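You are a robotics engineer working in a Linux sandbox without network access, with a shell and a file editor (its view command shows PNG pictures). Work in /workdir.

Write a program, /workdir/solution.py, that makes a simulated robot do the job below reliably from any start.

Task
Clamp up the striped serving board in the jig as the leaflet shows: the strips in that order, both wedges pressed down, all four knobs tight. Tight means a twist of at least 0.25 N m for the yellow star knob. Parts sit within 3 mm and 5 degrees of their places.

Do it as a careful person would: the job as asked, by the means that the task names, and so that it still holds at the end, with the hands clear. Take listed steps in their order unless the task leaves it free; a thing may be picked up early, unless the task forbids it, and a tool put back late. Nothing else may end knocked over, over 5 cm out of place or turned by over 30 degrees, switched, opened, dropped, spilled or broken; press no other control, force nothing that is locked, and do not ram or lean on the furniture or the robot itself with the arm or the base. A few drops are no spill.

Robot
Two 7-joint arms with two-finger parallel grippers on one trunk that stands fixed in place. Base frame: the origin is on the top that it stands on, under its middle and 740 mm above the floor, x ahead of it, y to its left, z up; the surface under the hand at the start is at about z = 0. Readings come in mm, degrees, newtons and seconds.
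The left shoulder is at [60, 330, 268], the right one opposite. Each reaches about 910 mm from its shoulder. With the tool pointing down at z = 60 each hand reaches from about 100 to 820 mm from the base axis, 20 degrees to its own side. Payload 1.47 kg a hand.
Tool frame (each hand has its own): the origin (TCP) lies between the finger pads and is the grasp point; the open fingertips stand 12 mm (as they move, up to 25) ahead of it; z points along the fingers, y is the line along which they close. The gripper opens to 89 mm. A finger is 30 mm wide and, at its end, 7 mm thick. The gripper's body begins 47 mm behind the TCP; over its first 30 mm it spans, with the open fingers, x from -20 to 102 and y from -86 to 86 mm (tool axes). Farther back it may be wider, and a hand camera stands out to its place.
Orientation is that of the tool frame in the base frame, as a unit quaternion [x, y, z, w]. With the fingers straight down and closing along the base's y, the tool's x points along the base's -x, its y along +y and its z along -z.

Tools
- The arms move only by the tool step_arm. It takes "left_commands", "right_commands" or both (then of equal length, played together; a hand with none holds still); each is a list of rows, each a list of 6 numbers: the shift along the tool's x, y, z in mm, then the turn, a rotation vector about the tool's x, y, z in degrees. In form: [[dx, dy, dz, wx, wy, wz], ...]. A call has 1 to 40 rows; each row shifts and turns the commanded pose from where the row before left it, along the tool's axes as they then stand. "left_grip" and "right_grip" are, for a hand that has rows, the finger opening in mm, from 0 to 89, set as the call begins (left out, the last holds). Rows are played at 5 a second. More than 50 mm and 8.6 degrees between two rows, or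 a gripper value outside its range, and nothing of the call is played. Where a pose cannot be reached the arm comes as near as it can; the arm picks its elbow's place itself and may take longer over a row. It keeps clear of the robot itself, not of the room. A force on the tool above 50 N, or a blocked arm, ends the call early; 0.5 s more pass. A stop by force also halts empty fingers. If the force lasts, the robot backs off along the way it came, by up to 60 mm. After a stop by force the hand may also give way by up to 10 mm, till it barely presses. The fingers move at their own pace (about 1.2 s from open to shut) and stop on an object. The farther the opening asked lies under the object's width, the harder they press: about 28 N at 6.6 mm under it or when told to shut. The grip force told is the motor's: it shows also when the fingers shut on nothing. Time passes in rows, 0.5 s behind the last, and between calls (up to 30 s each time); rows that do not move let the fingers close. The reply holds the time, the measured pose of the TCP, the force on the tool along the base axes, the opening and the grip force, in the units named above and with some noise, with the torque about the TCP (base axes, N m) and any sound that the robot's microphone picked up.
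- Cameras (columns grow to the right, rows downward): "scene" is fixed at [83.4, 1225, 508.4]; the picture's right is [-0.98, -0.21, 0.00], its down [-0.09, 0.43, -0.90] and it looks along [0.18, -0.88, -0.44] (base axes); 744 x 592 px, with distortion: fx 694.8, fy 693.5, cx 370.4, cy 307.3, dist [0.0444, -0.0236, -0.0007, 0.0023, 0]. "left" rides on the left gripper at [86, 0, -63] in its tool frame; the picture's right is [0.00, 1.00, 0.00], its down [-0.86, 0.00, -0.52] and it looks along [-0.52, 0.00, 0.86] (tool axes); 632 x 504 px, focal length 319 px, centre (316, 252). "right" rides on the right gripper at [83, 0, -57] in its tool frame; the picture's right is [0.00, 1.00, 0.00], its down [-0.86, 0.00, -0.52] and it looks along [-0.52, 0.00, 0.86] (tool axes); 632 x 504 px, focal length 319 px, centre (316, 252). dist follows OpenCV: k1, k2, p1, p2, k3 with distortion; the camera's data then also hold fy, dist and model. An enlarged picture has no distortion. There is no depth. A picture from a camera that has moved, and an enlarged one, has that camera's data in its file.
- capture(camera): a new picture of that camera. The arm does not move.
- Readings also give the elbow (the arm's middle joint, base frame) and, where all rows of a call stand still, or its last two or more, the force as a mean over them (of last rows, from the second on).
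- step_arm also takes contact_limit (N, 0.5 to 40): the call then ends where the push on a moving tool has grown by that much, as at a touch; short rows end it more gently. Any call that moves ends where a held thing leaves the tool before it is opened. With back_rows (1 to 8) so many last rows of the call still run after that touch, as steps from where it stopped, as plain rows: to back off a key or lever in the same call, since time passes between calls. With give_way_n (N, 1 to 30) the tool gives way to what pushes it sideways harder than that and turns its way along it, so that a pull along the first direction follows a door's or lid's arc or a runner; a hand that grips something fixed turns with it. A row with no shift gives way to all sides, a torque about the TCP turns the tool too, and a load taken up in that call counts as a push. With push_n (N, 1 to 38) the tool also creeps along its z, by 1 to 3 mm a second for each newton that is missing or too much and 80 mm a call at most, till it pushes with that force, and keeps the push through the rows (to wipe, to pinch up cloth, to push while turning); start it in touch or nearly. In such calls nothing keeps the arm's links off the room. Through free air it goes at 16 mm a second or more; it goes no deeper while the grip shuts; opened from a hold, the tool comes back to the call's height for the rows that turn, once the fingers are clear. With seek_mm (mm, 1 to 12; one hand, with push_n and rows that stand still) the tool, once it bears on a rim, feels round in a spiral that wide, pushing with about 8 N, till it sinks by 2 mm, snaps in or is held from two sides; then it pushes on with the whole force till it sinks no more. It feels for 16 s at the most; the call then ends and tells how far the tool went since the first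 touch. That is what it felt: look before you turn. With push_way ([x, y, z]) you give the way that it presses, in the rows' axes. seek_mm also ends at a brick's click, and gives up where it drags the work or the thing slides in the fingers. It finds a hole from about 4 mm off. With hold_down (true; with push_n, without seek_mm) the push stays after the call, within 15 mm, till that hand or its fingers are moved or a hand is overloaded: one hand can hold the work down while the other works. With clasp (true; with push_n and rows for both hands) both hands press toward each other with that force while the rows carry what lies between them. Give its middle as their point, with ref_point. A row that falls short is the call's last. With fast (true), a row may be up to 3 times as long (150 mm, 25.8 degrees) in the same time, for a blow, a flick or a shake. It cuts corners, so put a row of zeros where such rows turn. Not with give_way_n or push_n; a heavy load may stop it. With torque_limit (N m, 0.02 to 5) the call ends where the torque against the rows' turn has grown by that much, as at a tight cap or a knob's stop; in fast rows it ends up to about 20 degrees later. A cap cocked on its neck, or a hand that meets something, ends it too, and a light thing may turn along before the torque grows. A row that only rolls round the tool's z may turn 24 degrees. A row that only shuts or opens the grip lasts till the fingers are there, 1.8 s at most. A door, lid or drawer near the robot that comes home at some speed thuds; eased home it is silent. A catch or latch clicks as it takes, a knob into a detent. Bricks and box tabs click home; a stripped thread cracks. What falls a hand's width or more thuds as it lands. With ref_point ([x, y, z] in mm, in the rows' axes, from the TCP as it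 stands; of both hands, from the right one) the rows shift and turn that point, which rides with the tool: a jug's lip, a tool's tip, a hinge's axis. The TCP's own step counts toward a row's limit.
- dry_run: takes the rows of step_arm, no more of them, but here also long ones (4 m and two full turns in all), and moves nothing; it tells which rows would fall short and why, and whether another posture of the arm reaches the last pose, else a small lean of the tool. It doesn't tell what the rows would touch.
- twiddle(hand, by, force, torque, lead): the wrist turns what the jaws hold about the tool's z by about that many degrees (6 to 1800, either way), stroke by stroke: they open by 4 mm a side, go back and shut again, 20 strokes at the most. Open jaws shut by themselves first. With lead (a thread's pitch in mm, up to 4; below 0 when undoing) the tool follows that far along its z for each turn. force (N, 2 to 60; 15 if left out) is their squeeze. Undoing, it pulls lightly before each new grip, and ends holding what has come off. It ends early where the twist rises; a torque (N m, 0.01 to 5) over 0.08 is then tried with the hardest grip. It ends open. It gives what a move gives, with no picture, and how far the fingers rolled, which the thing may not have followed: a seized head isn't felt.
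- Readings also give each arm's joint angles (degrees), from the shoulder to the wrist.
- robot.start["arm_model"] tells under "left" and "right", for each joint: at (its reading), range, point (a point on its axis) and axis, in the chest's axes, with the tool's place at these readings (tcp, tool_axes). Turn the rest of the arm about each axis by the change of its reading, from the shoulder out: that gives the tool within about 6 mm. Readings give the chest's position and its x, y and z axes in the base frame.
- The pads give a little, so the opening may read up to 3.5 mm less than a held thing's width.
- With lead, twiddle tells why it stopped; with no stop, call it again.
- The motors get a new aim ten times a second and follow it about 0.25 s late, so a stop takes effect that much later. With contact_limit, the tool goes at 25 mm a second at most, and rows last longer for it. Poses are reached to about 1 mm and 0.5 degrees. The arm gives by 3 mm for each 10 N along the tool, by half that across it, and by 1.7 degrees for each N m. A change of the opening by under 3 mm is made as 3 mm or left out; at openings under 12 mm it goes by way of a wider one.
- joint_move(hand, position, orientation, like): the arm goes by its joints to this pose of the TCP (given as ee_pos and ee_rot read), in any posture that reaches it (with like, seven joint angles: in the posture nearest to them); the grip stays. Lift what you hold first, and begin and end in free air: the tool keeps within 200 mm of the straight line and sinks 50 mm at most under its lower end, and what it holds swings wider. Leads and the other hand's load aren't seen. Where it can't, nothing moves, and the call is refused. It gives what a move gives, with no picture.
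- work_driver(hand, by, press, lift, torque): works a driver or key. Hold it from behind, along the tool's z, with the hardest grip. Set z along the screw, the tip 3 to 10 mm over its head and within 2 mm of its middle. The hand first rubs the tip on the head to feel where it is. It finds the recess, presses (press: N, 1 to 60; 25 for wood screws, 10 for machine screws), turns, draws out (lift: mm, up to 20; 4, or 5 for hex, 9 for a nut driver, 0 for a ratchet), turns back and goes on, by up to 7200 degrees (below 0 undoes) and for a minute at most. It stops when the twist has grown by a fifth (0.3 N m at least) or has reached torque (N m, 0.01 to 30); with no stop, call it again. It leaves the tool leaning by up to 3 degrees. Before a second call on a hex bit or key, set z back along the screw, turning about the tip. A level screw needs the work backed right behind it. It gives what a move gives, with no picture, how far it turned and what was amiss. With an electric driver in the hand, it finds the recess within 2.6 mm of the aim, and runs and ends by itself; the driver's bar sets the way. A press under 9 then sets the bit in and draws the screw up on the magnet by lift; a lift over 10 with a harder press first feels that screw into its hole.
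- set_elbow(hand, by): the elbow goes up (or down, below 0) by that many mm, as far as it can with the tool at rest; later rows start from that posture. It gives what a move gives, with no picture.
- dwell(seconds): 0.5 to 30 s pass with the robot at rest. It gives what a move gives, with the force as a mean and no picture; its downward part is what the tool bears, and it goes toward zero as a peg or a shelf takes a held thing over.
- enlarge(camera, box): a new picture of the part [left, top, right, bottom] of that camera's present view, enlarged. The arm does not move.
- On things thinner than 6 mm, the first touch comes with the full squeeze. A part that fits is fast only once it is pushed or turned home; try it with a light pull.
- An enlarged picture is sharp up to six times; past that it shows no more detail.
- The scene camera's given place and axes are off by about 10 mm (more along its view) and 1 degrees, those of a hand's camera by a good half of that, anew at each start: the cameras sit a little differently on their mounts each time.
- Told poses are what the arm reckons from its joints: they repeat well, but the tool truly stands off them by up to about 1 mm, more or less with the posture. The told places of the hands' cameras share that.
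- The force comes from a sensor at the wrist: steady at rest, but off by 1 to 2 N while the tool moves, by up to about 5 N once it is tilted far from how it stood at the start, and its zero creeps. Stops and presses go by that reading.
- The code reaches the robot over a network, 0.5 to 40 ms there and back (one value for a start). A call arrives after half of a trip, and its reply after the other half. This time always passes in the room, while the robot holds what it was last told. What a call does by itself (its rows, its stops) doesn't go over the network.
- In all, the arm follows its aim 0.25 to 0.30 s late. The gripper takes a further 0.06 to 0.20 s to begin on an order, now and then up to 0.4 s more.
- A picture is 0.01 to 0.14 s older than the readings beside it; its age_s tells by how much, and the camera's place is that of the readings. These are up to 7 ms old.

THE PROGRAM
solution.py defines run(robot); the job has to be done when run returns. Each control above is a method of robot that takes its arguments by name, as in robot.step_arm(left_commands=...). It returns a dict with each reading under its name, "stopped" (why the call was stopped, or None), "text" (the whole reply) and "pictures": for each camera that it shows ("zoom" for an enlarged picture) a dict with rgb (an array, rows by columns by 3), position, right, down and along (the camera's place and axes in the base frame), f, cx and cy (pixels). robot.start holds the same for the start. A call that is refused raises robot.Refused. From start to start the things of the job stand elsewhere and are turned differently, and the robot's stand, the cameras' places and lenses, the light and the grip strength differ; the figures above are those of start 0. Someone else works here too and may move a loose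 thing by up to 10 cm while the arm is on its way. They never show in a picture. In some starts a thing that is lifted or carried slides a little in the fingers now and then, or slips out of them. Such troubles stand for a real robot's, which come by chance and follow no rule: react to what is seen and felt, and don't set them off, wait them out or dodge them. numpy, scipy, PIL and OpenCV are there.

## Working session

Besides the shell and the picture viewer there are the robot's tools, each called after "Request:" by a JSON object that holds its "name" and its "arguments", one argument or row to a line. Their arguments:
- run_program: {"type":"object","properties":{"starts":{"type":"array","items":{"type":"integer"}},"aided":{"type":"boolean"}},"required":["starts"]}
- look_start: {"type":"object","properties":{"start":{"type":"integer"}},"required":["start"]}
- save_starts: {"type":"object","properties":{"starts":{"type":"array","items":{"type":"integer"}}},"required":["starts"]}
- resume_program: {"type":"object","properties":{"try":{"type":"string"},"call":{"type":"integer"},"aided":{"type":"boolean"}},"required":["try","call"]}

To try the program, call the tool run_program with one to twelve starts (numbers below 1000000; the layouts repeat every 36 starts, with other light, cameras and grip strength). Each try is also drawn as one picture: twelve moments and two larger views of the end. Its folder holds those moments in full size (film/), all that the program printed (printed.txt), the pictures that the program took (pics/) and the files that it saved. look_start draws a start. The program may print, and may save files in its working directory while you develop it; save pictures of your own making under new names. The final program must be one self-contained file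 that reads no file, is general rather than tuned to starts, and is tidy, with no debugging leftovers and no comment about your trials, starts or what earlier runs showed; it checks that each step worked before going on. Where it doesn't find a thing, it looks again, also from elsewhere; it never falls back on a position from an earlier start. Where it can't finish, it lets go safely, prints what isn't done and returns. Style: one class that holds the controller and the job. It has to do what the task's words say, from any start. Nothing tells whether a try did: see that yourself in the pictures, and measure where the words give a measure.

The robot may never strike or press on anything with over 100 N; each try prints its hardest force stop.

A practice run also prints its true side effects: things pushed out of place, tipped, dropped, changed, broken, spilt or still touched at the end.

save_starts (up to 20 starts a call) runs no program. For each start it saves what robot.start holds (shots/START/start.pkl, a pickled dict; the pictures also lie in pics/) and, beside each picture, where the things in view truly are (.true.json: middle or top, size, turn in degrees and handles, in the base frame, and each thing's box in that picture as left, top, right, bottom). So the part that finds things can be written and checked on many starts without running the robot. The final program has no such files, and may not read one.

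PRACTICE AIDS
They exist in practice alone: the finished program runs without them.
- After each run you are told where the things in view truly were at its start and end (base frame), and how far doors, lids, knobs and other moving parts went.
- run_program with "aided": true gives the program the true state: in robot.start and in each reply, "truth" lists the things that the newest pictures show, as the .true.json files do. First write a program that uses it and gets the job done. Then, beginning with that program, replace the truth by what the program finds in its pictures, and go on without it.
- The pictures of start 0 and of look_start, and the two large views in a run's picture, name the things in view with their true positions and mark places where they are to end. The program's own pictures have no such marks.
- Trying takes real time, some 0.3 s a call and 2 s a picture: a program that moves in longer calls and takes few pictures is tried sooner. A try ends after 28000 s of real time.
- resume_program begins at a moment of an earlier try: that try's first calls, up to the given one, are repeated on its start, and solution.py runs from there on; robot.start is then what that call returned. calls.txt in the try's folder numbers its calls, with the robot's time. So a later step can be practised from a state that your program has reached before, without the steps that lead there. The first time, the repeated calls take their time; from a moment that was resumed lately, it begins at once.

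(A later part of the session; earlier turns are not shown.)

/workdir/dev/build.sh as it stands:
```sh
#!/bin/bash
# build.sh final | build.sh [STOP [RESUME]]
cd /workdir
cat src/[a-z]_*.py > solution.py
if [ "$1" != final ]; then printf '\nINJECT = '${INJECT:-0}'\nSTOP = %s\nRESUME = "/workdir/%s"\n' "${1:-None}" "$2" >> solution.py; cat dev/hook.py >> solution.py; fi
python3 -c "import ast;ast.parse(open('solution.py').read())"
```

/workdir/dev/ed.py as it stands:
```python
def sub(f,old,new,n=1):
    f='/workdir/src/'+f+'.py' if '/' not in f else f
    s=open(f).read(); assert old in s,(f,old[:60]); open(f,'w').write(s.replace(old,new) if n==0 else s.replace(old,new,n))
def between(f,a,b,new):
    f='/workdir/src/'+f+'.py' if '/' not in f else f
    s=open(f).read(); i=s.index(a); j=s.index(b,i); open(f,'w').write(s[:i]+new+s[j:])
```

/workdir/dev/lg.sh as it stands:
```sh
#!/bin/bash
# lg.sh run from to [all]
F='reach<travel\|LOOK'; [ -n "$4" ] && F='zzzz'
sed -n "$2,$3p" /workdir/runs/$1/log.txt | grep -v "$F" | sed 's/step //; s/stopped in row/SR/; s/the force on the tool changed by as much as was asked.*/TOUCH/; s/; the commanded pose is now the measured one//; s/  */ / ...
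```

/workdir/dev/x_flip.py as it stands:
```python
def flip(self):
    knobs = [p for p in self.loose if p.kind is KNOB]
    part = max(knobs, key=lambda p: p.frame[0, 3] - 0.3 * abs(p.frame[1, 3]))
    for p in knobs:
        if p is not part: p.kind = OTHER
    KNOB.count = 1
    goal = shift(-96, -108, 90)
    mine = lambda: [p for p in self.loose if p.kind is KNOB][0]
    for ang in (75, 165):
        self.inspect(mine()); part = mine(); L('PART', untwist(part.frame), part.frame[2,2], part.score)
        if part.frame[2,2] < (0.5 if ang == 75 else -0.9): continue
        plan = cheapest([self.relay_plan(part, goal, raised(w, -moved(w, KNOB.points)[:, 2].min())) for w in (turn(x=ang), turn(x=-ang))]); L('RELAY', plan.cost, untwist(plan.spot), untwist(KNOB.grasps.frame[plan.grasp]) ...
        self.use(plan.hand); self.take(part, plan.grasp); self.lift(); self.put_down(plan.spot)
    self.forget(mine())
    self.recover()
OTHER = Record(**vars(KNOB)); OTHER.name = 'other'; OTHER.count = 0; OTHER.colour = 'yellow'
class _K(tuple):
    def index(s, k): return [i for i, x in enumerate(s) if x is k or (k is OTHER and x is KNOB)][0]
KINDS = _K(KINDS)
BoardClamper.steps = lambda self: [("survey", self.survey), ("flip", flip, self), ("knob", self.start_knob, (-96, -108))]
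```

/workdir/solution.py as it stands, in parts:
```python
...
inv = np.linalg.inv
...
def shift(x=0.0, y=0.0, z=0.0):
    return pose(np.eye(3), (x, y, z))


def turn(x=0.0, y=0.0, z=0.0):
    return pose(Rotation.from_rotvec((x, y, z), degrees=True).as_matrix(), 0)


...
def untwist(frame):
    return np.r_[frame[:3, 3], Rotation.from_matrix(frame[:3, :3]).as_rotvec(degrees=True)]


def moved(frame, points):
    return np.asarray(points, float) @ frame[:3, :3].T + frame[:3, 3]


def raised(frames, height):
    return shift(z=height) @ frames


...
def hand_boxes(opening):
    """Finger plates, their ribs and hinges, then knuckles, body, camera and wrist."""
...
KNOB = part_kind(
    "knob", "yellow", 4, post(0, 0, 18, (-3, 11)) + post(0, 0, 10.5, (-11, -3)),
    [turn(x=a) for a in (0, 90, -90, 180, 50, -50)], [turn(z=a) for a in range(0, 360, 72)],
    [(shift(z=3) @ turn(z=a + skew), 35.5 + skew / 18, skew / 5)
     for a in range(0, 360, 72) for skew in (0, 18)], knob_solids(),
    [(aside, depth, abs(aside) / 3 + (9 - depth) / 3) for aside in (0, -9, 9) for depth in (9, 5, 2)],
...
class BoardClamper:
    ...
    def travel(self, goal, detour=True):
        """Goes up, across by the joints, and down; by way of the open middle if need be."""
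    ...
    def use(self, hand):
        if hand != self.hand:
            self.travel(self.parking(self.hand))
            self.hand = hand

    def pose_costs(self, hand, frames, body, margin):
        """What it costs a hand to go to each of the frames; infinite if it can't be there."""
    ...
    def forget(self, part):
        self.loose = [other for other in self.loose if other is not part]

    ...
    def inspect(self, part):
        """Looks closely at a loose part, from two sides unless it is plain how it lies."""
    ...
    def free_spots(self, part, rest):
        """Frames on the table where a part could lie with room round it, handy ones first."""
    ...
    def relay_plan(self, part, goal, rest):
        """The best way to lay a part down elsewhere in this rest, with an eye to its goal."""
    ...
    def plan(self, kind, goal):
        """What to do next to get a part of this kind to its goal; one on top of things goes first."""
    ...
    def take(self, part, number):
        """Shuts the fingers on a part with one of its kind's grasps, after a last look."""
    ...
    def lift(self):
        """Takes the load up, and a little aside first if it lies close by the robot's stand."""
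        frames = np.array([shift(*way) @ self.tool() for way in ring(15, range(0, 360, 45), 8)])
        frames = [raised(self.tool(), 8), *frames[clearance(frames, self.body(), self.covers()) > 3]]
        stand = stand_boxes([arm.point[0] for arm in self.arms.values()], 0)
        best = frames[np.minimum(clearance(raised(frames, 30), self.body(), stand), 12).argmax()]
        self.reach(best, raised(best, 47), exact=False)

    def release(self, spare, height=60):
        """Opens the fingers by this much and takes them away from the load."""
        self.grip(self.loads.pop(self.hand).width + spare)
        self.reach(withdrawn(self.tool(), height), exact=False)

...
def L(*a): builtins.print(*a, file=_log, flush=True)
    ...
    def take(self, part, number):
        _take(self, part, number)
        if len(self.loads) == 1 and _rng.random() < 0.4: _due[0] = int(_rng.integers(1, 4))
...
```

Request:
{"name": "run_program", "arguments": {
  "starts": [0,22,15],
  "aided": true
}}

```text
start 0: the program ran to its end; ended at 228 s after 106 calls; force stops 0; side effects: none; picture: runs/034_start0/film.png
truly, at the start (base frame, mm): clamping jig middle [387.0, 200.0, 40.0], turned -90.0 degrees; cherry strip middle [368.0, 503.0, 13.0], turned 4.0 degrees; narrow maple strip middle [416.0, 10.0, 13.0], turned -1.0 degrees; walnut strip middle [483.0, 406.0, 13.0], turned 0.0 degrees; wide maple strip middle [432.0, 579.0, 13.0], turned -9.0 degrees; walnut strip middle [274.0, 700.0, 13.0], turned -20.0 degrees; narrow maple strip middle [357.0, 449.0, 13.0], turned 0.0 degrees; cherry strip middle [412.0, -58.0, 13.0], turned -2.0 degrees; pressure bar middle [389.0, -115.0, 22.0], turned 5.0 degrees; wedge middle [163.0, 21.0, 7.0], turned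 20.0 degrees; oak clamping bar middle [347.0, -175.0, 9.0], turned 89.0 degrees; wedge middle [104.0, -1.0, 7.0], turned -24.0 degrees; oak clamping bar middle [449.0, -289.0, 9.0], turned -112.0 degrees; yellow star knob middle [140.0, 117.0, 11.0], turned 166.0 degrees; yellow star knob middle [212.0, 339.0, 11.0], turned -106.0 degrees; yellow star knob middle [215.0, -39.0, 11.0], turned 39.0 degrees
truly, at the end (base frame, mm): clamping jig middle [387.0, 200.0, 40.0], turned -90.0 degrees; cherry strip middle [368.0, 503.0, 13.0], turned 4.0 degrees; narrow maple strip middle [416.0, 10.0, 13.0], turned -1.0 degrees; walnut strip middle [483.0, 406.0, 13.0], turned 0.0 degrees; wide maple strip middle [432.0, 579.0, 13.0], turned -9.0 degrees; walnut strip middle [274.0, 700.0, 13.0], turned -20.0 degrees; narrow maple strip middle [357.0, 449.0, 13.0], turned 0.0 degrees; cherry strip middle [412.0, -58.0, 13.0], turned -2.0 degrees; pressure bar middle [389.0, -115.0, 22.0], turned 5.0 degrees; wedge middle [163.0, 21.0, 7.0], turned 20.0 degrees; oak clamping bar middle [347.0, -175.0, 9.0], turned 89.0 degrees; wedge middle [104.0, -1.0, 7.0], turned -24.0 degrees; oak clamping bar middle [449.0, -289.0, 9.0], turned -112.0 degrees; yellow star knob middle [140.0, 117.0, 11.0], turned 166.0 degrees; yellow star knob middle [212.0, 339.0, 11.0], turned -106.0 degrees; yellow star knob middle [87.0, 217.0, 11.0], turned -177.0 degrees
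Traceback (most recent call last):
  File "solution.py", line 1931, in run
    try: c.work()
         ~~~~~~^^
  File "solution.py", line 1833, in work
    while steps and self.attempt(*steps[0]):
                    ~~~~~~~~~~~~^^^^^^^^^^^
  File "solution.py", line 1914, in attempt
    return _att(self, name, step, *a)
  File "solution.py", line 1799, in attempt
    step(*arguments)
    ~~~~^^^^^^^^^^^^
  File "solution.py", line 1962, in flip
    plan = cheapest([self.relay_plan(part, goal, raised(w, -moved(w, KNOB.points)[:, 2].min())) for w in (turn(x=ang), turn(x=-ang))]); L('RELAY', plan.cost, untwist(plan.spot), untwist(KNOB.grasps.frame[plan.grasp]))
                                                                                                                                                                      ^^^^^^^^^
AttributeError: 'types.SimpleNamespace' object has no attribute 'spot'

start 22: the program ran to its end; ended at 233 s after 109 calls; force stops 0; side effects: none; picture: runs/034_start22/film.png
truly, at the start (base frame, mm): clamping jig middle [387.0, 50.0, 40.0], turned -90.0 degrees; cherry strip middle [388.0, 349.0, 13.0], turned -4.0 degrees; narrow maple strip middle [417.0, -166.0, 13.0], turned -2.0 degrees; walnut strip middle [365.0, 263.0, 13.0], turned 0.0 degrees; wide maple strip middle [252.0, 442.0, 13.0], turned -8.0 degrees; walnut strip middle [428.0, 551.0, 13.0], turned 24.0 degrees; narrow maple strip middle [370.0, 305.0, 13.0], turned 0.0 degrees; cherry strip middle [370.0, -210.0, 13.0], turned 0.0 degrees; pressure bar middle [478.0, -262.0, 22.0], turned 6.0 degrees; wedge middle [190.0, 98.0, 7.0], turned -169.0 degrees; oak clamping bar middle [374.0, -333.0, 9.0], turned -98.0 degrees; wedge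 middle [114.0, -109.0, 7.0], turned -49.0 degrees; oak clamping bar middle [370.0, -476.0, 9.0], turned 101.0 degrees; yellow star knob middle [109.0, 155.0, 11.0], turned 91.0 degrees; yellow star knob middle [193.0, 339.0, 11.0], turned 121.0 degrees; yellow star knob middle [205.0, -170.0, 11.0], turned 52.0 degrees
truly, at the end (base frame, mm): clamping jig middle [387.0, 50.0, 40.0], turned -90.0 degrees; cherry strip middle [388.0, 349.0, 13.0], turned -4.0 degrees; narrow maple strip middle [417.0, -166.0, 13.0], turned -2.0 degrees; walnut strip middle [365.0, 263.0, 13.0], turned 0.0 degrees; wide maple strip middle [252.0, 442.0, 13.0], turned -8.0 degrees; walnut strip middle [428.0, 551.0, 13.0], turned 24.0 degrees; narrow maple strip middle [370.0, 305.0, 13.0], turned 0.0 degrees; cherry strip middle [370.0, -210.0, 13.0], turned 0.0 degrees; pressure bar middle [478.0, -262.0, 22.0], turned 6.0 degrees; wedge middle [190.0, 98.0, 7.0], turned -169.0 degrees; oak clamping bar middle [374.0, -333.0, 9.0], turned -98.0 degrees; wedge middle [114.0, -109.0, 7.0], turned -49.0 degrees; oak clamping bar middle [370.0, -476.0, 9.0], turned 101.0 degrees; yellow star knob middle [109.0, 155.0, 11.0], turned 91.0 degrees; yellow star knob middle [193.0, 339.0, 11.0], turned 121.0 degrees; yellow star knob middle [138.0, -192.0, 11.0], turned -122.0 degrees
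Traceback (most recent call last):
  File "solution.py", line 1931, in run
    try: c.work()
         ~~~~~~^^
  File "solution.py", line 1833, in work
    while steps and self.attempt(*steps[0]):
                    ~~~~~~~~~~~~^^^^^^^^^^^
  File "solution.py", line 1914, in attempt
    return _att(self, name, step, *a)
  File "solution.py", line 1799, in attempt
    step(*arguments)
    ~~~~^^^^^^^^^^^^
  File "solution.py", line 1962, in flip
    plan = cheapest([self.relay_plan(part, goal, raised(w, -moved(w, KNOB.points)[:, 2].min())) for w in (turn(x=ang), turn(x=-ang))]); L('RELAY', plan.cost, untwist(plan.spot), untwist(KNOB.grasps.frame[plan.grasp]))
                                                                                                                                                                      ^^^^^^^^^
AttributeError: 'types.SimpleNamespace' object has no attribute 'spot'

start 15: the program ran to its end; ended at 235 s after 112 calls; force stops 0; side effects: none; picture: runs/034_start15/film.png
truly, at the start (base frame, mm): clamping jig middle [387.0, -250.0, 40.0], turned -90.0 degrees; cherry strip middle [352.0, 55.0, 13.0], turned -3.0 degrees; narrow maple strip middle [446.0, -463.0, 13.0], turned -2.0 degrees; walnut strip middle [361.0, -60.0, 13.0], turned -6.0 degrees; wide maple strip middle [382.0, 125.0, 13.0], turned -3.0 degrees; walnut strip middle [465.0, 238.0, 13.0], turned -154.0 degrees; narrow maple strip middle [372.0, -12.0, 13.0], turned 1.0 degrees; cherry strip middle [358.0, -516.0, 13.0], turned 2.0 degrees; pressure bar middle [361.0, -570.0, 22.0], turned 1.0 degrees; wedge middle [95.0, -100.0, 7.0], turned -117.0 degrees; oak clamping bar middle [429.0, -621.0, 9.0], turned -94.0 degrees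; wedge middle [466.0, -766.0, 7.0], turned -92.0 degrees; oak clamping bar middle [370.0, -675.0, 9.0], turned -90.0 degrees; yellow star knob middle [101.0, -24.0, 11.0], turned -127.0 degrees; yellow star knob middle [144.0, -517.0, 11.0], turned 155.0 degrees; yellow star knob middle [197.0, -219.0, 11.0], turned -139.0 degrees
truly, at the end (base frame, mm): clamping jig middle [387.0, -250.0, 40.0], turned -90.0 degrees; cherry strip middle [352.0, 55.0, 13.0], turned -3.0 degrees; narrow maple strip middle [446.0, -463.0, 13.0], turned -2.0 degrees; walnut strip middle [361.0, -60.0, 13.0], turned -6.0 degrees; wide maple strip middle [382.0, 125.0, 13.0], turned -3.0 degrees; walnut strip middle [465.0, 238.0, 13.0], turned -154.0 degrees; narrow maple strip middle [372.0, -12.0, 13.0], turned 1.0 degrees; cherry strip middle [358.0, -516.0, 13.0], turned 2.0 degrees; pressure bar middle [361.0, -570.0, 22.0], turned 1.0 degrees; wedge middle [95.0, -100.0, 7.0], turned -117.0 degrees; oak clamping bar middle [429.0, -621.0, 9.0], turned -94.0 degrees; wedge middle [466.0, -766.0, 7.0], turned -92.0 degrees; oak clamping bar middle [370.0, -675.0, 9.0], turned -90.0 degrees; yellow star knob middle [101.0, -24.0, 11.0], turned -127.0 degrees; yellow star knob middle [144.0, -517.0, 11.0], turned 155.0 degrees; yellow star knob middle [161.0, 78.0, 11.0], turned -176.0 degrees
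Traceback (most recent call last):
  File "solution.py", line 1931, in run
    try: c.work()
         ~~~~~~^^
  File "solution.py", line 1833, in work
    while steps and self.attempt(*steps[0]):
                    ~~~~~~~~~~~~^^^^^^^^^^^
  File "solution.py", line 1914, in attempt
    return _att(self, name, step, *a)
  File "solution.py", line 1799, in attempt
    step(*arguments)
    ~~~~^^^^^^^^^^^^
  File "solution.py", line 1962, in flip
    plan = cheapest([self.relay_plan(part, goal, raised(w, -moved(w, KNOB.points)[:, 2].min())) for w in (turn(x=ang), turn(x=-ang))]); L('RELAY', plan.cost, untwist(plan.spot), untwist(KNOB.grasps.frame[plan.grasp]))
                                                                                                                                                                      ^^^^^^^^^
AttributeError: 'types.SimpleNamespace' object has no attribute 'spot'
```

```bash
cd /workdir; for s in 0 22 15; do n=$(grep -n "==== flip" runs/034_start$s/log.txt | cut -d: -f1); W=200 dev/lg.sh 034_start$s $n $((n+55)) all | grep -v "reach<travel\|join swing\|^ File\|\^\^\|~~" | sed 's/^ inspect.*knob/ inspect .. knob/' | head -30; echo; done; ls runs/034_start0/v | tail -8
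```

```text
==== flip (<<run_path>.BoardClamper object at 0x7f6573905160>,) call 70
74 LOOK look_at inspect
77 LOOK look_at inspect
 inspect cher(368,502,12) waln(274,699,12) narr(415,10,13) STND(209,75,15) narr(357,448,13) wide(432,579,13) othe(140,117,11) othe(212,340,11) cher(411,-58,13) oak (448,-290,9) oak (347,-176,9) pres(3
PART [214.9 -39.9 11.1 -0. 0. -33.6] 0.9 0.9
RELAY 28.8 [ 190. -70.5 19.9 -0. -109.6 142.8] [ -4.9 -15. 18.8 -118.1 -85.8 -48.9]
83 187/192 l grip<take 1 {'left_grip': 52.5} p [-96.8,665.8,500.4] F [0.1,0.3,0.3] T-0.03,0.03,0.00 o 52.8 q [-109 -11 -4 82 -1 108 0] 
88 LOOK take new
 fit take knob 0.92 0.95 [-0.9 0.1 0. -0. -0. 0.2]
89 197/199 l reach<take 2 p [203.3,-50.0,70.2] F [0.0,0.2,0.5] T-0.03,0.05,-0.05 o 52.8 q [ 91 23 -4 120 -35 71 148] 
90 198/200 l feel<take 5 {'contact': 6} p [203.3,-50.1,53.9] F [0.0,0.3,0.4] T-0.03,0.05,-0.05 o 52.8 q [ 91 24 -4 120 -36 68 149] 
91 202/202 l feel<take 14 {'contact': 6} p [203.1,-50.1,30.7] F [-0.1,0.2,0.7] T-0.04,0.07,-0.05 o 52.8 q [ 90 28 -3 120 -36 66 150] 
 feel 1.0
92 204/204 l grip<take 1 {'left_grip': 27.5} p [203.1,-50.1,30.6] F [-0.1,0.2,0.8] T-0.03,0.06,-0.05 o 35.5 q [ 91 28 -4 119 -36 66 151] 
 take [ -3. 0. 24.9 117.9 85.6 49.2]
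93 206/206 l reach<lift 4 p [203.0,-49.8,84.0] F [-0.1,0.2,0.1] T-0.02,0.03,-0.06 o 35.5 q [ 91 21 -3 120 -35 72 147] 
94 REFUSED joint_move swing<travel<put_down [195.0,-85.8,94.1]
95 dry every row is in reach
96 213/214 l reach<swing<travel<put_down 31 p [194.8,-85.7,95.1] F [-0.2,0.5,0.0] T-0.05,-0.02,-0.03 o 35.5 q [ 53 31 20 98 -5 84 -22] 
97 215/216 l feel<put_down 9 {'contact': 5} p [195.3,-86.7,59.2] F [0.1,0.3,0.3] T-0.06,0.01,-0.01 o 35.5 q [ 54 35 19 99 -7 80 -22] 
98 218/219 l feel<put_down 14 {'contact': 5} p [195.7,-85.7,37.4] F [0.0,0.7,1.1] T-0.03,0.02,-0.01 o 35.5 q [ 54 37 19 99 -7 78 -21] SR 14 (left hand): TOUCH
 feel 3.3
99 220/220 l grip<release<put_down 1 {'left_grip': 47.5} p [195.7,-85.7,37.4] F [0.0,0.3,0.6] T-0.05,-0.01,-0.01 o 46.8 q [ 54 37 19 99 -7 78 -21] 
100 221/221 l reach<release<put_down 3 p [213.3,-87.2,95.3] F [0.2,0.1,0.5] T-0.03,0.03,-0.01 o 46.8 q [ 52 33 19 96 -7 86 -23] 
103 225/224 l grip<look_at<inspect 1 {'left_grip': 89.0} p [206.1,-27.8,134.8] F [-0.2,0.3,0.3] T-0.02,-0.03,0.04 o 88.8 q [ 62 -13 0 151 30 34 -82] 
104 LOOK look_at inspect
106 LOOK look_at inspect
 inspect cher(368,502,12) waln(274,699,12) narr(415,10,13) STND(209,75,15) narr(357,448,13) wide(432,579,13) othe(140,117,11) othe(212,340,11) cher(411,-58,13) oak (448,-289,9) oak (347,-175,9) pres(3
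PART [ 192.2 -43.9 11.2 0. 0. -118.2] 0.9 0.9
## Traceback (most recent call last):

==== flip (<<run_path>.BoardClamper object at 0x7f662ad59160>,) call 76
79 LOOK look_at inspect
81 LOOK look_at inspect
 inspect waln(366,263,13) cher(388,349,13) waln(428,551,12) STND(209,-75,14) wide(252,442,12) othe(91,31,15) othe(107,154,11) othe(193,339,11) cher(370,-210,12) oak (374,-333,9) narr(418,-166,13) narr
PART [ 205. -169.5 11.4 -0. 0. -19.7] 0.9 0.8
RELAY 29.1 [ 160. -189.7 17.5 100.4 15.9 130.9] [ 15.8 -0. 18.8 -0. -135. -0. ]
87 195/193 l grip<take 1 {'left_grip': 52.5} p [-96.2,667.2,499.4] F [-0.3,-0.3,0.0] T0.04,-0.03,0.00 o 52.8 q [-110 -11 -3 83 0 108 0] 
93 LOOK take new
 fit take knob 0.89 0.93 [-0.1 -1. 0. 0. -0. 0.1]
94 206/201 l reach<take 2 p [218.9,-175.5,68.9] F [1.5,-1.1,0.5] T0.08,0.16,-0.04 o 52.8 q [ 56 50 5 72 23 92 -145] 
95 207/201 l feel<take 4 {'contact': 6} p [219.4,-174.8,54.0] F [1.4,-1.0,0.2] T0.07,0.16,-0.02 o 52.8 q [ 56 52 5 72 23 91 -145] 
96 210/204 l feel<take 14 {'contact': 6} p [220.4,-175.5,29.7] F [1.8,-0.7,-0.1] T0.05,0.24,0.03 o 52.8 q [ 56 55 6 71 22 89 -146] 
 feel 0.7
97 212/205 l grip<take 1 {'left_grip': 27.5} p [220.4,-175.6,29.8] F [1.8,-0.9,0.1] T0.07,0.23,0.01 o 35.6 q [ 56 55 6 71 22 89 -146] 
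 take [ -2. 0. 25.7 0. 135. 0. ]
98 214/206 l reach<lift 4 p [220.2,-174.9,84.6] F [1.3,-1.1,-0.3] T0.09,0.18,-0.03 o 35.6 q [ 56 49 5 72 23 93 -145] 
100 221/214 l feel<put_down 9 {'contact': 5} p [175.2,-184.8,56.8] F [1.8,-0.2,0.6] T0.04,0.18,-0.06 o 35.6 q [ 61 27 5 114 43 48 24] 
101 224/216 l feel<put_down 14 {'contact': 5} p [175.8,-185.6,37.9] F [1.1,0.3,1.0] T0.00,0.11,-0.01 o 35.6 q [ 61 29 6 113 44 46 22] SR 13 (left hand): TOUCH
 feel 5.9
102 225/217 l grip<release<put_down 1 {'left_grip': 47.5} p [175.0,-185.4,37.9] F [1.6,0.2,0.6] T-0.01,0.16,-0.02 o 47.3 q [ 61 29 6 113 44 46 22] 
103 226/218 l reach<release<put_down 3 p [176.7,-167.0,95.8] F [1.8,0.0,0.7] T0.02,0.20,-0.05 o 47.3 q [ 59 20 5 117 42 51 26] 
106 230/220 l grip<look_at<inspect 1 {'left_grip': 89.0} p [118.7,-166.5,127.6] F [-0.1,0.9,0.8] T-0.09,0.01,-0.04 o 88.9 q [ 88 7 0 128 -28 35 80] 
107 LOOK look_at inspect
109 LOOK look_at inspect
 inspect waln(366,263,13) cher(388,349,13) waln(428,551,12) STND(209,-75,14) wide(252,442,12) othe(91,31,15) othe(107,154,11) othe(193,339,11) cher(370,-210,12) oak (374,-333,9) narr(418,-166,13) narr
PART [ 137.8 -191.6 11.2 -0. 0. -50.5] 0.9 0.9
## Traceback (most recent call last):
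 try: c.work()
 while steps and self.attempt(*steps[0]):
 return _att(self,name,step,*a)

==== flip (<<run_path>.BoardClamper object at 0x7fcfde0e5160>,) call 77
81 LOOK look_at inspect
83 LOOK look_at inspect
 inspect cher(353,55,13) waln(465,238,12) STND(210,-375,15) narr(373,-12,13) wide(382,126,12) wedg(92,-100,7) othe(92,-231,11) othe(99,-23,11) waln(357,-59,12) cher(359,-516,13) narr(446,-462,13) othe
PART [ 196.3 -218.5 11.3 -0. -0. 77.3] 0.9 0.9
RELAY 29.1 [160. 51.1 19.9 72.4 -23.5 30.6] [ 4.9 15. 18.8 82.2 -113.1 34. ]
88 193/186 l grip<take 1 {'left_grip': 52.5} p [-95.8,665.7,499.8] F [0.0,0.4,0.1] T-0.03,0.00,0.01 o 52.7 q [-110 -11 -3 82 0 108 0] 
94 LOOK take new
 fit take knob 0.94 0.97 [ 0.1 -1.3 0. -0. -0. -0.6]
95 205/193 l reach<take 2 p [181.8,-210.3,70.5] F [0.5,0.2,-0.1] T0.00,0.02,-0.05 o 52.7 q [ 86 22 -1 123 -83 34 127] 
96 206/194 l feel<take 5 {'contact': 6} p [181.6,-210.4,53.8] F [0.5,0.2,0.0] T0.01,0.03,-0.04 o 52.7 q [ 87 25 -1 122 -86 35 130] 
97 209/196 l feel<take 14 {'contact': 6} p [181.2,-210.2,30.2] F [0.5,0.1,-0.1] T0.01,0.03,-0.03 o 52.7 q [ 87 28 -1 121 -89 34 135] 
 feel 0.7
98 211/197 l grip<take 1 {'left_grip': 27.5} p [181.2,-210.2,30.3] F [0.3,0.3,0.1] T0.01,0.01,-0.03 o 35.7 q [ 87 28 -1 121 -89 34 135] 
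 take [ -2.4 -0. 25.3 -82.2 113.1 -34.1]
99 213/199 l reach<lift 4 p [181.3,-210.2,85.6] F [0.4,0.3,-0.6] T-0.02,-0.01,-0.04 o 35.7 q [ 85 20 0 123 -82 35 125] 
103 219/206 l feel<put_down 8 {'contact': 5} p [154.3,36.6,60.2] F [0.7,1.0,1.0] T-0.23,0.12,0.03 o 35.7 q [ 73 10 9 136 -19 65 16] 
104 223/209 l feel<put_down 14 {'contact': 5} p [154.3,36.3,38.8] F [0.5,1.0,1.4] T-0.23,0.11,0.02 o 35.7 q [ 73 13 9 136 -20 62 17] SR 14 (left hand): TOUCH
 feel 4.2
105 224/210 l grip<release<put_down 1 {'left_grip': 47.5} p [154.3,36.3,38.7] F [0.8,1.0,1.0] T-0.21,0.12,0.03 o 47.2 q [ 73 13 9 136 -20 62 17] 
106 225/211 l reach<release<put_down 3 p [136.4,34.6,96.3] F [0.6,1.0,1.0] T-0.22,0.11,0.02 o 47.2 q [ 74 5 12 134 -16 71 15] 
109 231/215 l grip<look_at<inspect 1 {'left_grip': 89.0} p [200.2,70.3,123.8] F [-0.6,0.0,-0.4] T0.01,-0.07,0.01 o 88.8 q [ 51 -22 -2 158 24 50 -116] 
110 LOOK look_at inspect
112 LOOK look_at inspect
 inspect cher(353,55,13) waln(465,238,12) STND(210,-375,15) narr(373,-12,13) wide(382,126,12) wedg(92,-100,7) othe(92,-231,11) othe(101,-24,11) waln(357,-59,12) cher(359,-516,13) narr(446,-462,13) oth
PART [ 161.5 78.1 10.9 0. -0. -103.9] 0.9 0.9
## Traceback (most recent call last):
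 try: c.work()
 while steps and self.attempt(*steps[0]):
 return _att(self,name,step,*a)

0077.pkl
0077.png
0088.pkl
0088.png
0104.pkl
0104.png
0106.pkl
0106.png
```

```bash
cd /workdir; python3 - <<'E'
exec(open('/workdir/dev/ed.py').read())
between('/workdir/dev/x_flip.py',"    for ang in (75, 165):","    self.forget(mine())",'''    self.inspect(mine()); part = mine()
    w = turn(x=75); plan = self.relay_plan(part, goal, raised(w, -moved(w, KNOB.points)[:, 2].min()))
    self.use(plan.hand); self.take(part, plan.grasp); self.lift()
    load = self.load
    spots = np.array([shift(s[0, 3], s[1, 3], h) @ turn(z=yaw) @ turn(x=a) @ tw for s in self.free_spots(load, KNOB.rests[0])[:8] for yaw in range(0, 360, 45) for a in (140, -140) for tw in KNOB.twins for h in (45, 60, 75)])
    tools = spots @ inv(load.held); keep = tools[:, 2, 2] < 0.15; spots, tools = spots[keep], tools[keep]
    costs = self.pose_costs(self.hand, tools, hand_boxes(50), 8) + spots[:, 2, 3] / 5
    L('DROP', costs.min(), untwist(spots[costs.argmin()]))
    self.travel(tools[costs.argmin()]); self.release(14)
''')
sub('/workdir/dev/x_flip.py',"    self.forget(mine())\n","")
E
dev/build.sh; cat dev/x_flip.py >> solution.py; tail -30 solution.py
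```

```text
                _due[0] = None; w = self.loads.pop(self.hand).width
                _call2(self, 'step_arm', **{self.hand + '_commands': [STILL], self.hand + '_grip': w + 6.0})
                raise RuntimeError('INJECTED drop')
            if not self.load: _due[0] = None
        return _call2(self, control, **k)
    BoardClamper.take = take; BoardClamper.call = call

def flip(self):
    knobs = [p for p in self.loose if p.kind is KNOB]
    part = max(knobs, key=lambda p: p.frame[0, 3] - 0.3 * abs(p.frame[1, 3]))
    for p in knobs:
        if p is not part: p.kind = OTHER
    KNOB.count = 1
    goal = shift(-96, -108, 90)
    mine = lambda: [p for p in self.loose if p.kind is KNOB][0]
    self.inspect(mine()); part = mine()
    w = turn(x=75); plan = self.relay_plan(part, goal, raised(w, -moved(w, KNOB.points)[:, 2].min()))
    self.use(plan.hand); self.take(part, plan.grasp); self.lift()
    load = self.load
    spots = np.array([shift(s[0, 3], s[1, 3], h) @ turn(z=yaw) @ turn(x=a) @ tw for s in self.free_spots(load, KNOB.rests[0])[:8] for yaw in range(0, 360, 45) for a in (140, -140) for tw in KNOB.twins for h in (45, 60, 75)])
    tools = spots @ inv(load.held); keep = tools[:, 2, 2] < 0.15; spots, tools = spots[keep], tools[keep]
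    costs = self.pose_costs(self.hand, tools, hand_boxes(50), 8) + spots[:, 2, 3] / 5
    L('DROP', costs.min(), untwist(spots[costs.argmin()]))
    self.travel(tools[costs.argmin()]); self.release(14)
    self.recover()
OTHER = Record(**vars(KNOB)); OTHER.name = 'other'; OTHER.count = 0; OTHER.colour = 'yellow'
class _K(tuple):
    def index(s, k): return [i for i, x in enumerate(s) if x is k or (k is OTHER and x is KNOB)][0]
KINDS = _K(KINDS)
BoardClamper.steps = lambda self: [("survey", self.survey), ("flip", flip, self), ("knob", self.start_knob, (-96, -108))]
```

Request:
{"name": "run_program", "arguments": {
  "starts": [0,22,15],
  "aided": true
}}

```text
start 0: the program ran to its end; ended at 828 s after 381 calls; force stops 10, the hardest at 80 N; side effects: none; picture: runs/035_start0/film.png
truly, at the start (base frame, mm): clamping jig middle [387.0, 200.0, 40.0], turned -90.0 degrees; cherry strip middle [368.0, 503.0, 13.0], turned 4.0 degrees; narrow maple strip middle [416.0, 10.0, 13.0], turned -1.0 degrees; walnut strip middle [483.0, 406.0, 13.0], turned 0.0 degrees; wide maple strip middle [432.0, 579.0, 13.0], turned -9.0 degrees; walnut strip middle [274.0, 700.0, 13.0], turned -20.0 degrees; narrow maple strip middle [357.0, 449.0, 13.0], turned 0.0 degrees; cherry strip middle [412.0, -58.0, 13.0], turned -2.0 degrees; pressure bar middle [389.0, -115.0, 22.0], turned 5.0 degrees; wedge middle [163.0, 21.0, 7.0], turned 20.0 degrees; oak clamping bar middle [347.0, -175.0, 9.0], turned 89.0 degrees; wedge middle [104.0, -1.0, 7.0], turned -24.0 degrees; oak clamping bar middle [449.0, -289.0, 9.0], turned -112.0 degrees; yellow star knob middle [140.0, 117.0, 11.0], turned 166.0 degrees; yellow star knob middle [212.0, 339.0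, 11.0], turned -106.0 degrees; yellow star knob middle [215.0, -39.0, 11.0], turned 39.0 degrees
truly, at the end (base frame, mm): clamping jig middle [387.0, 200.0, 40.0], turned -90.0 degrees; cherry strip middle [368.0, 503.0, 13.0], turned 4.0 degrees; narrow maple strip middle [416.0, 10.0, 13.0], turned -1.0 degrees; walnut strip middle [483.0, 406.0, 13.0], turned 0.0 degrees; wide maple strip middle [432.0, 579.0, 13.0], turned -9.0 degrees; walnut strip middle [274.0, 700.0, 13.0], turned -20.0 degrees; narrow maple strip middle [357.0, 449.0, 13.0], turned 0.0 degrees; cherry strip middle [412.0, -58.0, 13.0], turned -2.0 degrees; pressure bar middle [389.0, -115.0, 22.0], turned 5.0 degrees; wedge middle [163.0, 21.0, 7.0], turned 20.0 degrees; oak clamping bar middle [347.0, -175.0, 9.0], turned 89.0 degrees; wedge middle [104.0, -1.0, 7.0], turned -24.0 degrees; oak clamping bar middle [449.0, -289.0, 9.0], turned -112.0 degrees; yellow star knob middle [140.0, 117.0, 11.0], turned 166.0 degrees; yellow star knob middle [212.0, 339.0, 11.0], turned -106.0 degrees; yellow star knob middle [87.0, 217.0, 11.0], turned -177.0 degrees
flip: the arm met something.
flip: the arm met something.
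flip: the arm met something.
flip: the arm met something.
flip: the arm met something.
flip: the arm met something.
flip: the arm met something.
flip: the arm met something.
flip: the arm met something.
flip: the arm met something.
Not done: flip; knob

start 22: the program ran to its end; ended at 939 s after 441 calls; force stops 8, the hardest at 84 N; side effects: none; picture: runs/035_start22/film.png
truly, at the start (base frame, mm): clamping jig middle [387.0, 50.0, 40.0], turned -90.0 degrees; cherry strip middle [388.0, 349.0, 13.0], turned -4.0 degrees; narrow maple strip middle [417.0, -166.0, 13.0], turned -2.0 degrees; walnut strip middle [365.0, 263.0, 13.0], turned 0.0 degrees; wide maple strip middle [252.0, 442.0, 13.0], turned -8.0 degrees; walnut strip middle [428.0, 551.0, 13.0], turned 24.0 degrees; narrow maple strip middle [370.0, 305.0, 13.0], turned 0.0 degrees; cherry strip middle [370.0, -210.0, 13.0], turned 0.0 degrees; pressure bar middle [478.0, -262.0, 22.0], turned 6.0 degrees; wedge middle [190.0, 98.0, 7.0], turned -169.0 degrees; oak clamping bar middle [374.0, -333.0, 9.0], turned -98.0 degrees; wedge middle [114.0, -109.0, 7.0], turned -49.0 degrees; oak clamping bar middle [370.0, -476.0, 9.0], turned 101.0 degrees; yellow star knob middle [109.0, 155.0, 11.0], turned 91.0 degrees; yellow star knob middle [193.0, 339.0, 11.0], turned 121.0 degrees; yellow star knob middle [205.0, -170.0, 11.0], turned 52.0 degrees
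truly, at the end (base frame, mm): clamping jig middle [387.0, 50.0, 40.0], turned -90.0 degrees; cherry strip middle [388.0, 349.0, 13.0], turned -4.0 degrees; narrow maple strip middle [417.0, -166.0, 13.0], turned -2.0 degrees; walnut strip middle [365.0, 263.0, 13.0], turned 0.0 degrees; wide maple strip middle [252.0, 442.0, 13.0], turned -8.0 degrees; walnut strip middle [428.0, 551.0, 13.0], turned 24.0 degrees; narrow maple strip middle [370.0, 305.0, 13.0], turned 0.0 degrees; cherry strip middle [370.0, -210.0, 13.0], turned 0.0 degrees; pressure bar middle [478.0, -262.0, 22.0], turned 6.0 degrees; wedge middle [192.0, 93.0, 7.0], turned -172.0 degrees; oak clamping bar middle [374.0, -333.0, 9.0], turned -98.0 degrees; wedge middle [114.0, -109.0, 7.0], turned -49.0 degrees; oak clamping bar middle [370.0, -476.0, 9.0], turned 101.0 degrees; yellow star knob middle [173.0, 145.0, 11.0], turned 79.0 degrees; yellow star knob middle [193.0, 339.0, 11.0], turned 121.0 degrees; yellow star knob middle [183.0, 140.0, 38.0], turned 144.0 degrees
flip: the arm met something.
flip: the arm met something.
flip: the arm met something.
flip: the arm met something.
flip: the arm met something.
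flip: the arm met something.
flip: the arm met something.
flip: the arm fell short.
flip: there is no way there.
flip: the arm met something.
Not done: flip; knob

start 15: the program ran to its end; ended at 213 s after 111 calls; force stops 0; side effects: none; picture: runs/035_start15/film.png
truly, at the start (base frame, mm): clamping jig middle [387.0, -250.0, 40.0], turned -90.0 degrees; cherry strip middle [352.0, 55.0, 13.0], turned -3.0 degrees; narrow maple strip middle [446.0, -463.0, 13.0], turned -2.0 degrees; walnut strip middle [361.0, -60.0, 13.0], turned -6.0 degrees; wide maple strip middle [382.0, 125.0, 13.0], turned -3.0 degrees; walnut strip middle [465.0, 238.0, 13.0], turned -154.0 degrees; narrow maple strip middle [372.0, -12.0, 13.0], turned 1.0 degrees; cherry strip middle [358.0, -516.0, 13.0], turned 2.0 degrees; pressure bar middle [361.0, -570.0, 22.0], turned 1.0 degrees; wedge middle [95.0, -100.0, 7.0], turned -117.0 degrees; oak clamping bar middle [429.0, -621.0, 9.0], turned -94.0 degrees; wedge middle [466.0, -766.0, 7.0], turned -92.0 degrees; oak clamping bar middle [370.0, -675.0, 9.0], turned -90.0 degrees; yellow star knob middle [101.0, -24.0, 11.0], turned -127.0 degrees; yellow star knob middle [144.0, -517.0, 11.0], turned 155.0 degrees; yellow star knob middle [197.0, -219.0, 11.0], turned -139.0 degrees
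truly, at the end (base frame, mm): clamping jig middle [387.0, -250.0, 40.0], turned -90.0 degrees; narrow maple strip middle [446.0, -463.0, 13.0], turned -2.0 degrees; walnut strip middle [361.0, -60.0, 13.0], turned -6.0 degrees; narrow maple strip middle [372.0, -12.0, 13.0], turned 1.0 degrees; cherry strip middle [358.0, -516.0, 13.0], turned 2.0 degrees; pressure bar middle [361.0, -570.0, 22.0], turned 1.0 degrees; wedge middle [95.0, -100.0, 7.0], turned -117.0 degrees; oak clamping bar middle [429.0, -621.0, 9.0], turned -94.0 degrees; wedge middle [466.0, -766.0, 7.0], turned -92.0 degrees; oak clamping bar middle [370.0, -675.0, 9.0], turned -90.0 degrees; yellow star knob middle [94.0, -230.0, 11.0], turned -43.0 degrees; yellow star knob middle [101.0, -24.0, 11.0], turned -127.0 degrees; yellow star knob middle [144.0, -517.0, 11.0], turned 155.0 degrees; yellow star knob middle [148.0, -177.0, 11.0], turned -142.0 degrees; wedge stand middle [210.0, -375.0, 15.0], turned -90.0 degrees
flip: the part slipped out of the fingers.
Traceback (most recent call last):
  File "solution.py", line 1931, in run
    try: c.work()
         ~~~~~~^^
  File "solution.py", line 1833, in work
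    while steps and self.attempt(*steps[0]):
                    ~~~~~~~~~~~~^^^^^^^^^^^
  File "solution.py", line 1914, in attempt
    return _att(self, name, step, *a)
  File "solution.py", line 1799, in attempt
    step(*arguments)
    ~~~~^^^^^^^^^^^^
  File "solution.py", line 1961, in flip
    self.use(plan.hand); self.take(part, plan.grasp); self.lift()
             ^^^^^^^^^
AttributeError: 'types.SimpleNamespace' object has no attribute 'hand'
```

```bash
cd /workdir; for s in 0 22; do echo "== $s"; grep -B4 "^## flip" runs/035_start$s/log.txt | grep -v "^--\|^   take\|^   feel\|^   fit\|LOOK" | sed 's/step //; s/  */ /g; s/, /,/g' | cut -c1-250 | head -24; done; grep "DROP" runs/035_start*/log.txt | head -30
```

```text
== 0
97 dry every row is in reach
98 198/162 l reach<swing<travel 26 p [186.5,177.4,205.1] F [0.1,0.1,0.1] T0.05,0.03,-0.02 o 35.5 q [ 73 24 9 127 -25 124 3] 
99 199/163 l reach<travel 6 p [186.4,180.6,141.6] F [-0.2,1.0,0.9] T-0.03,0.05,-0.08 o 35.5 q [ 72 31 9 126 -25 115 7] stopped in row 4 (left hand): the force on the tool passed its limit at 74 N (the readings are from after the 
100 200/165 l reach<travel 3 p [185.9,176.9,205.5] F [-0.3,0.3,0.2] T0.05,0.04,-0.08 o 35.5 q [ 72 24 10 126 -25 125 3] 
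## flip: the arm met something.
130 268/231 l join swing<travel 0 p [145.2,56.4,112.7] F [0.0,0.0,0.5] T-0.01,-0.05,-0.02 o 35.5 q [ 62 28 0 112 11 102 -80] 
131 270/233 l join swing<travel 0 p [194.9,177.2,205.8] F [0.0,0.1,0.3] T0.02,0.01,-0.02 o 35.5 q [ 64 29 1 117 -14 128 -19] 
132 271/234 l reach<travel 6 p [197.8,174.2,140.9] F [-0.6,0.4,2.3] T-0.12,0.06,-0.09 o 35.5 q [ 63 36 1 116 -14 119 -17] stopped in row 4 (left hand): the force on the tool passed its limit at 66 N (the readings are from after the 
133 272/235 l reach<travel 3 p [195.2,176.2,205.9] F [0.0,0.0,0.3] T0.03,0.01,-0.02 o 35.5 q [ 63 29 2 117 -14 129 -18] 
## flip: the arm met something.
159 333/299 l join swing<travel 0 p [150.2,84.5,117.9] F [0.0,0.0,0.1] T0.03,-0.01,-0.02 o 35.5 q [ 55 24 2 117 10 101 -81] 
160 335/301 l join swing<travel 0 p [195.5,177.3,206.0] F [0.0,-0.2,0.3] T0.03,0.01,-0.02 o 35.5 q [ 65 29 0 117 -14 128 -19] 
161 336/302 l reach<travel 6 p [196.0,177.1,146.5] F [-0.5,-0.4,2.6] T-0.25,0.05,-0.06 o 35.5 q [ 65 37 0 116 -14 121 -17] stopped in row 4 (left hand): the force on the tool passed its limit at 70 N (the readings are from after the 
162 337/303 l reach<travel 3 p [195.6,177.3,206.1] F [0.0,0.1,0.4] T0.02,0.01,-0.03 o 35.5 q [ 64 29 1 117 -14 129 -19] 
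## flip: the arm met something.
188 405/369 l join swing<travel 0 p [149.4,84.7,118.1] F [0.0,0.0,0.7] T-0.02,-0.05,-0.01 o 35.5 q [ 55 24 3 118 10 101 -80] 
189 407/371 l join swing<travel 0 p [194.9,177.2,204.8] F [0.2,0.0,0.2] T0.04,0.02,-0.01 o 35.5 q [ 64 29 1 117 -14 128 -18] 
190 408/372 l reach<travel 6 p [196.4,175.0,133.7] F [-0.5,0.8,-1.9] T0.24,0.08,-0.07 o 35.5 q [ 63 38 1 115 -13 119 -16] stopped in row 4 (left hand): the force on the tool passed its limit at 80 N (the readings are from after the 
191 409/374 l reach<travel 3 p [195.4,178.9,211.3] F [0.3,-0.2,0.6] T-0.01,0.01,0.02 o 35.5 q [ 63 26 2 118 -15 128 -18] 
## flip: the arm met something.
217 479/439 l join swing<travel 0 p [149.5,84.4,117.6] F [-0.2,0.0,0.7] T-0.01,-0.07,-0.03 o 35.5 q [ 55 24 3 118 10 101 -80] 
218 481/441 l join swing<travel 0 p [195.2,177.1,205.1] F [-0.1,0.0,0.9] T-0.05,0.00,-0.03 o 35.5 q [ 64 29 1 117 -14 128 -19] 
219 482/442 l reach<travel 6 p [195.8,176.2,117.1] F [1.5,-0.4,4.6] T-0.28,-0.17,0.11 o 35.5 q [ 64 42 1 114 -13 119 -16] stopped in row 5 (left hand): the force on the tool passed its limit at 56 N (the readings are from after the 
220 483/443 l reach<travel 4 p [194.5,176.7,205.0] F [0.0,0.1,0.7] T-0.03,0.01,-0.02 o 35.5 q [ 63 29 2 117 -14 129 -18] 
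== 22
103 dry every row is in reach
104 208/163 l reach<swing<travel 22 p [195.2,176.5,204.0] F [2.6,-0.2,0.8] T-0.18,-0.02,0.41 o 35.6 q [ 90 32 -25 118 -12 125 -31] 
105 209/165 l reach<travel 6 p [199.0,177.1,128.5] F [1.8,-0.2,0.7] T-0.16,0.02,0.31 o 35.6 q [ 88 41 -23 116 -8 115 -30] stopped in row 5 (left hand): the force on the tool passed its limit at 84 N (the readings are from after the 
106 210/166 l reach<travel 3 p [195.4,175.8,204.8] F [2.3,-0.4,0.4] T-0.13,0.00,0.36 o 35.6 q [ 90 32 -25 117 -12 125 -31] 
## flip: the arm met something.
141 285/238 l join swing<travel 0 p [297.0,-2.6,146.0] F [-0.8,-0.6,-1.0] T0.14,-0.12,0.00 o 35.6 q [ 53 9 16 121 -30 74 -6] 
142 287/240 l join swing<travel 0 p [268.4,122.2,258.8] F [0.1,-0.6,-0.2] T0.03,0.05,0.06 o 35.6 q [ 59 9 9 113 -28 116 -20] 
143 288/242 l join swing<travel 0 p [194.9,176.5,430.7] F [2.1,-0.8,0.9] T-0.21,-0.01,0.33 o 35.6 q [ 65 8 3 106 -25 159 -33] 
144 291/244 l reach<travel 11 p [195.1,180.6,130.5] F [2.7,-0.8,5.0] T-0.53,-0.11,0.39 o 35.6 q [ 64 37 0 117 -13 118 -17] stopped in row 10 (left hand): the force on the tool passed its limit at 75 N (the readings are from after the 
## flip: the arm met something.
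178 366/317 l join swing<travel 0 p [304.7,-4.2,147.0] F [-0.5,-0.4,-0.2] T0.07,-0.04,0.01 o 35.6 q [ 51 10 17 120 -32 74 -6] 
179 367/318 l join swing<travel 0 p [272.8,121.0,260.2] F [0.4,-1.4,0.0] T0.05,0.08,0.12 o 35.6 q [ 57 9 11 113 -28 116 -20] 
180 369/320 l join swing<travel 0 p [195.1,176.2,431.3] F [3.0,-0.4,1.0] T-0.21,-0.02,0.48 o 35.6 q [ 65 8 3 106 -25 159 -34] 
181 371/322 l reach<travel 11 p [196.7,174.8,131.7] F [4.2,-0.2,2.8] T-0.30,-0.15,0.52 o 35.6 q [ 65 39 0 115 -13 120 -17] stopped in row 10 (left hand): the force on the tool passed its limit at 73 N (the readings are from after the 
## flip: the arm met something.
215 445/391 l join swing<travel 0 p [285.9,6.6,162.3] F [-0.4,-0.9,-0.9] T0.17,-0.08,0.01 o 35.6 q [ 30 10 39 119 -29 80 -8] 
216 446/392 l join swing<travel 0 p [262.1,126.8,267.3] F [0.5,-1.4,-0.3] T0.09,0.06,0.12 o 35.6 q [ 49 9 20 113 -27 119 -21] 
217 448/394 l join swing<travel 0 p [195.0,176.1,430.9] F [2.5,-0.5,1.0] T-0.21,-0.03,0.41 o 35.6 q [ 65 8 2 106 -25 159 -34] 
218 450/396 l reach<travel 11 p [194.6,179.5,130.3] F [2.7,-2.1,1.6] T-0.27,-0.02,0.35 o 35.6 q [ 65 38 0 116 -13 118 -17] stopped in row 10 (left hand): the force on the tool passed its limit at 67 N (the readings are from after the 
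## flip: the arm met something.
252 528/467 l join swing<travel 0 p [287.5,6.0,160.2] F [-0.7,-1.2,-0.5] T0.16,-0.08,0.00 o 35.6 q [ 28 11 42 119 -31 81 -7] 
253 530/469 l join swing<travel 0 p [264.0,126.4,267.4] F [0.5,-1.1,-0.2] T0.04,0.07,0.10 o 35.6 q [ 48 9 21 113 -28 119 -21] 
254 531/470 l join swing<travel 0 p [195.6,175.4,430.4] F [2.5,-0.4,0.9] T-0.20,-0.02,0.39 o 35.6 q [ 66 8 2 106 -25 159 -34] 
255 534/472 l reach<travel 11 p [196.3,174.1,131.8] F [2.1,-0.9,1.7] T-0.24,-0.02,0.37 o 35.6 q [ 65 40 0 114 -13 120 -17] stopped in row 10 (left hand): the force on the tool passed its limit at 71 N (the readings are from after the 
runs/035_start0/log.txt:DROP inf [190.  200.6  45.   49.  150.9 -54.9]
runs/035_start0/log.txt:DROP inf [190.  200.6  45.  117.   85.  -30.9]
runs/035_start0/log.txt:DROP inf [190.  200.6  45.   49.  150.9 -54.9]
runs/035_start0/log.txt:DROP inf [190.  200.6  45.   49.  150.9 -54.9]
runs/035_start0/log.txt:DROP inf [190.  200.6  45.   49.  150.9 -54.9]
runs/035_start0/log.txt:DROP inf [190.  200.6  45.   49.  150.9 -54.9]
runs/035_start0/log.txt:DROP inf [190.  200.6  45.   49.  150.9 -54.9]
runs/035_start0/log.txt:DROP inf [190.  200.6  45.   49.  150.9 -54.9]
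runs/035_start0/log.txt:DROP inf [190.  200.6  45.   49.  150.9 -54.9]
runs/035_start0/log.txt:DROP inf [190.  200.6  45.   49.  150.9 -54.9]
runs/035_start22/log.txt:DROP inf [190.  200.2  45.  117.  -85.   30.9]
runs/035_start22/log.txt:DROP inf [190.  200.2  45.  140.    0.    0. ]
runs/035_start22/log.txt:DROP inf [190.  200.2  45.   49.  150.9 -54.9]
runs/035_start22/log.txt:DROP inf [190.  200.2  45.  117.  -85.   30.9]
runs/035_start22/log.txt:DROP inf [190.  200.2  45.   49.  150.9 -54.9]
runs/035_start22/log.txt:DROP inf [190.  200.2  45.  117.  -85.   30.9]
runs/035_start22/log.txt:DROP inf [190.  200.2  45.   49.  150.9 -54.9]
runs/035_start22/log.txt:DROP inf [190.  200.2  45.   49.  150.9 -54.9]
runs/035_start22/log.txt:DROP inf [160.  200.2  45.   49.  150.9 -54.9]
runs/035_start22/log.txt:DROP inf [160.  200.2  45.  140.    0.    0. ]
```

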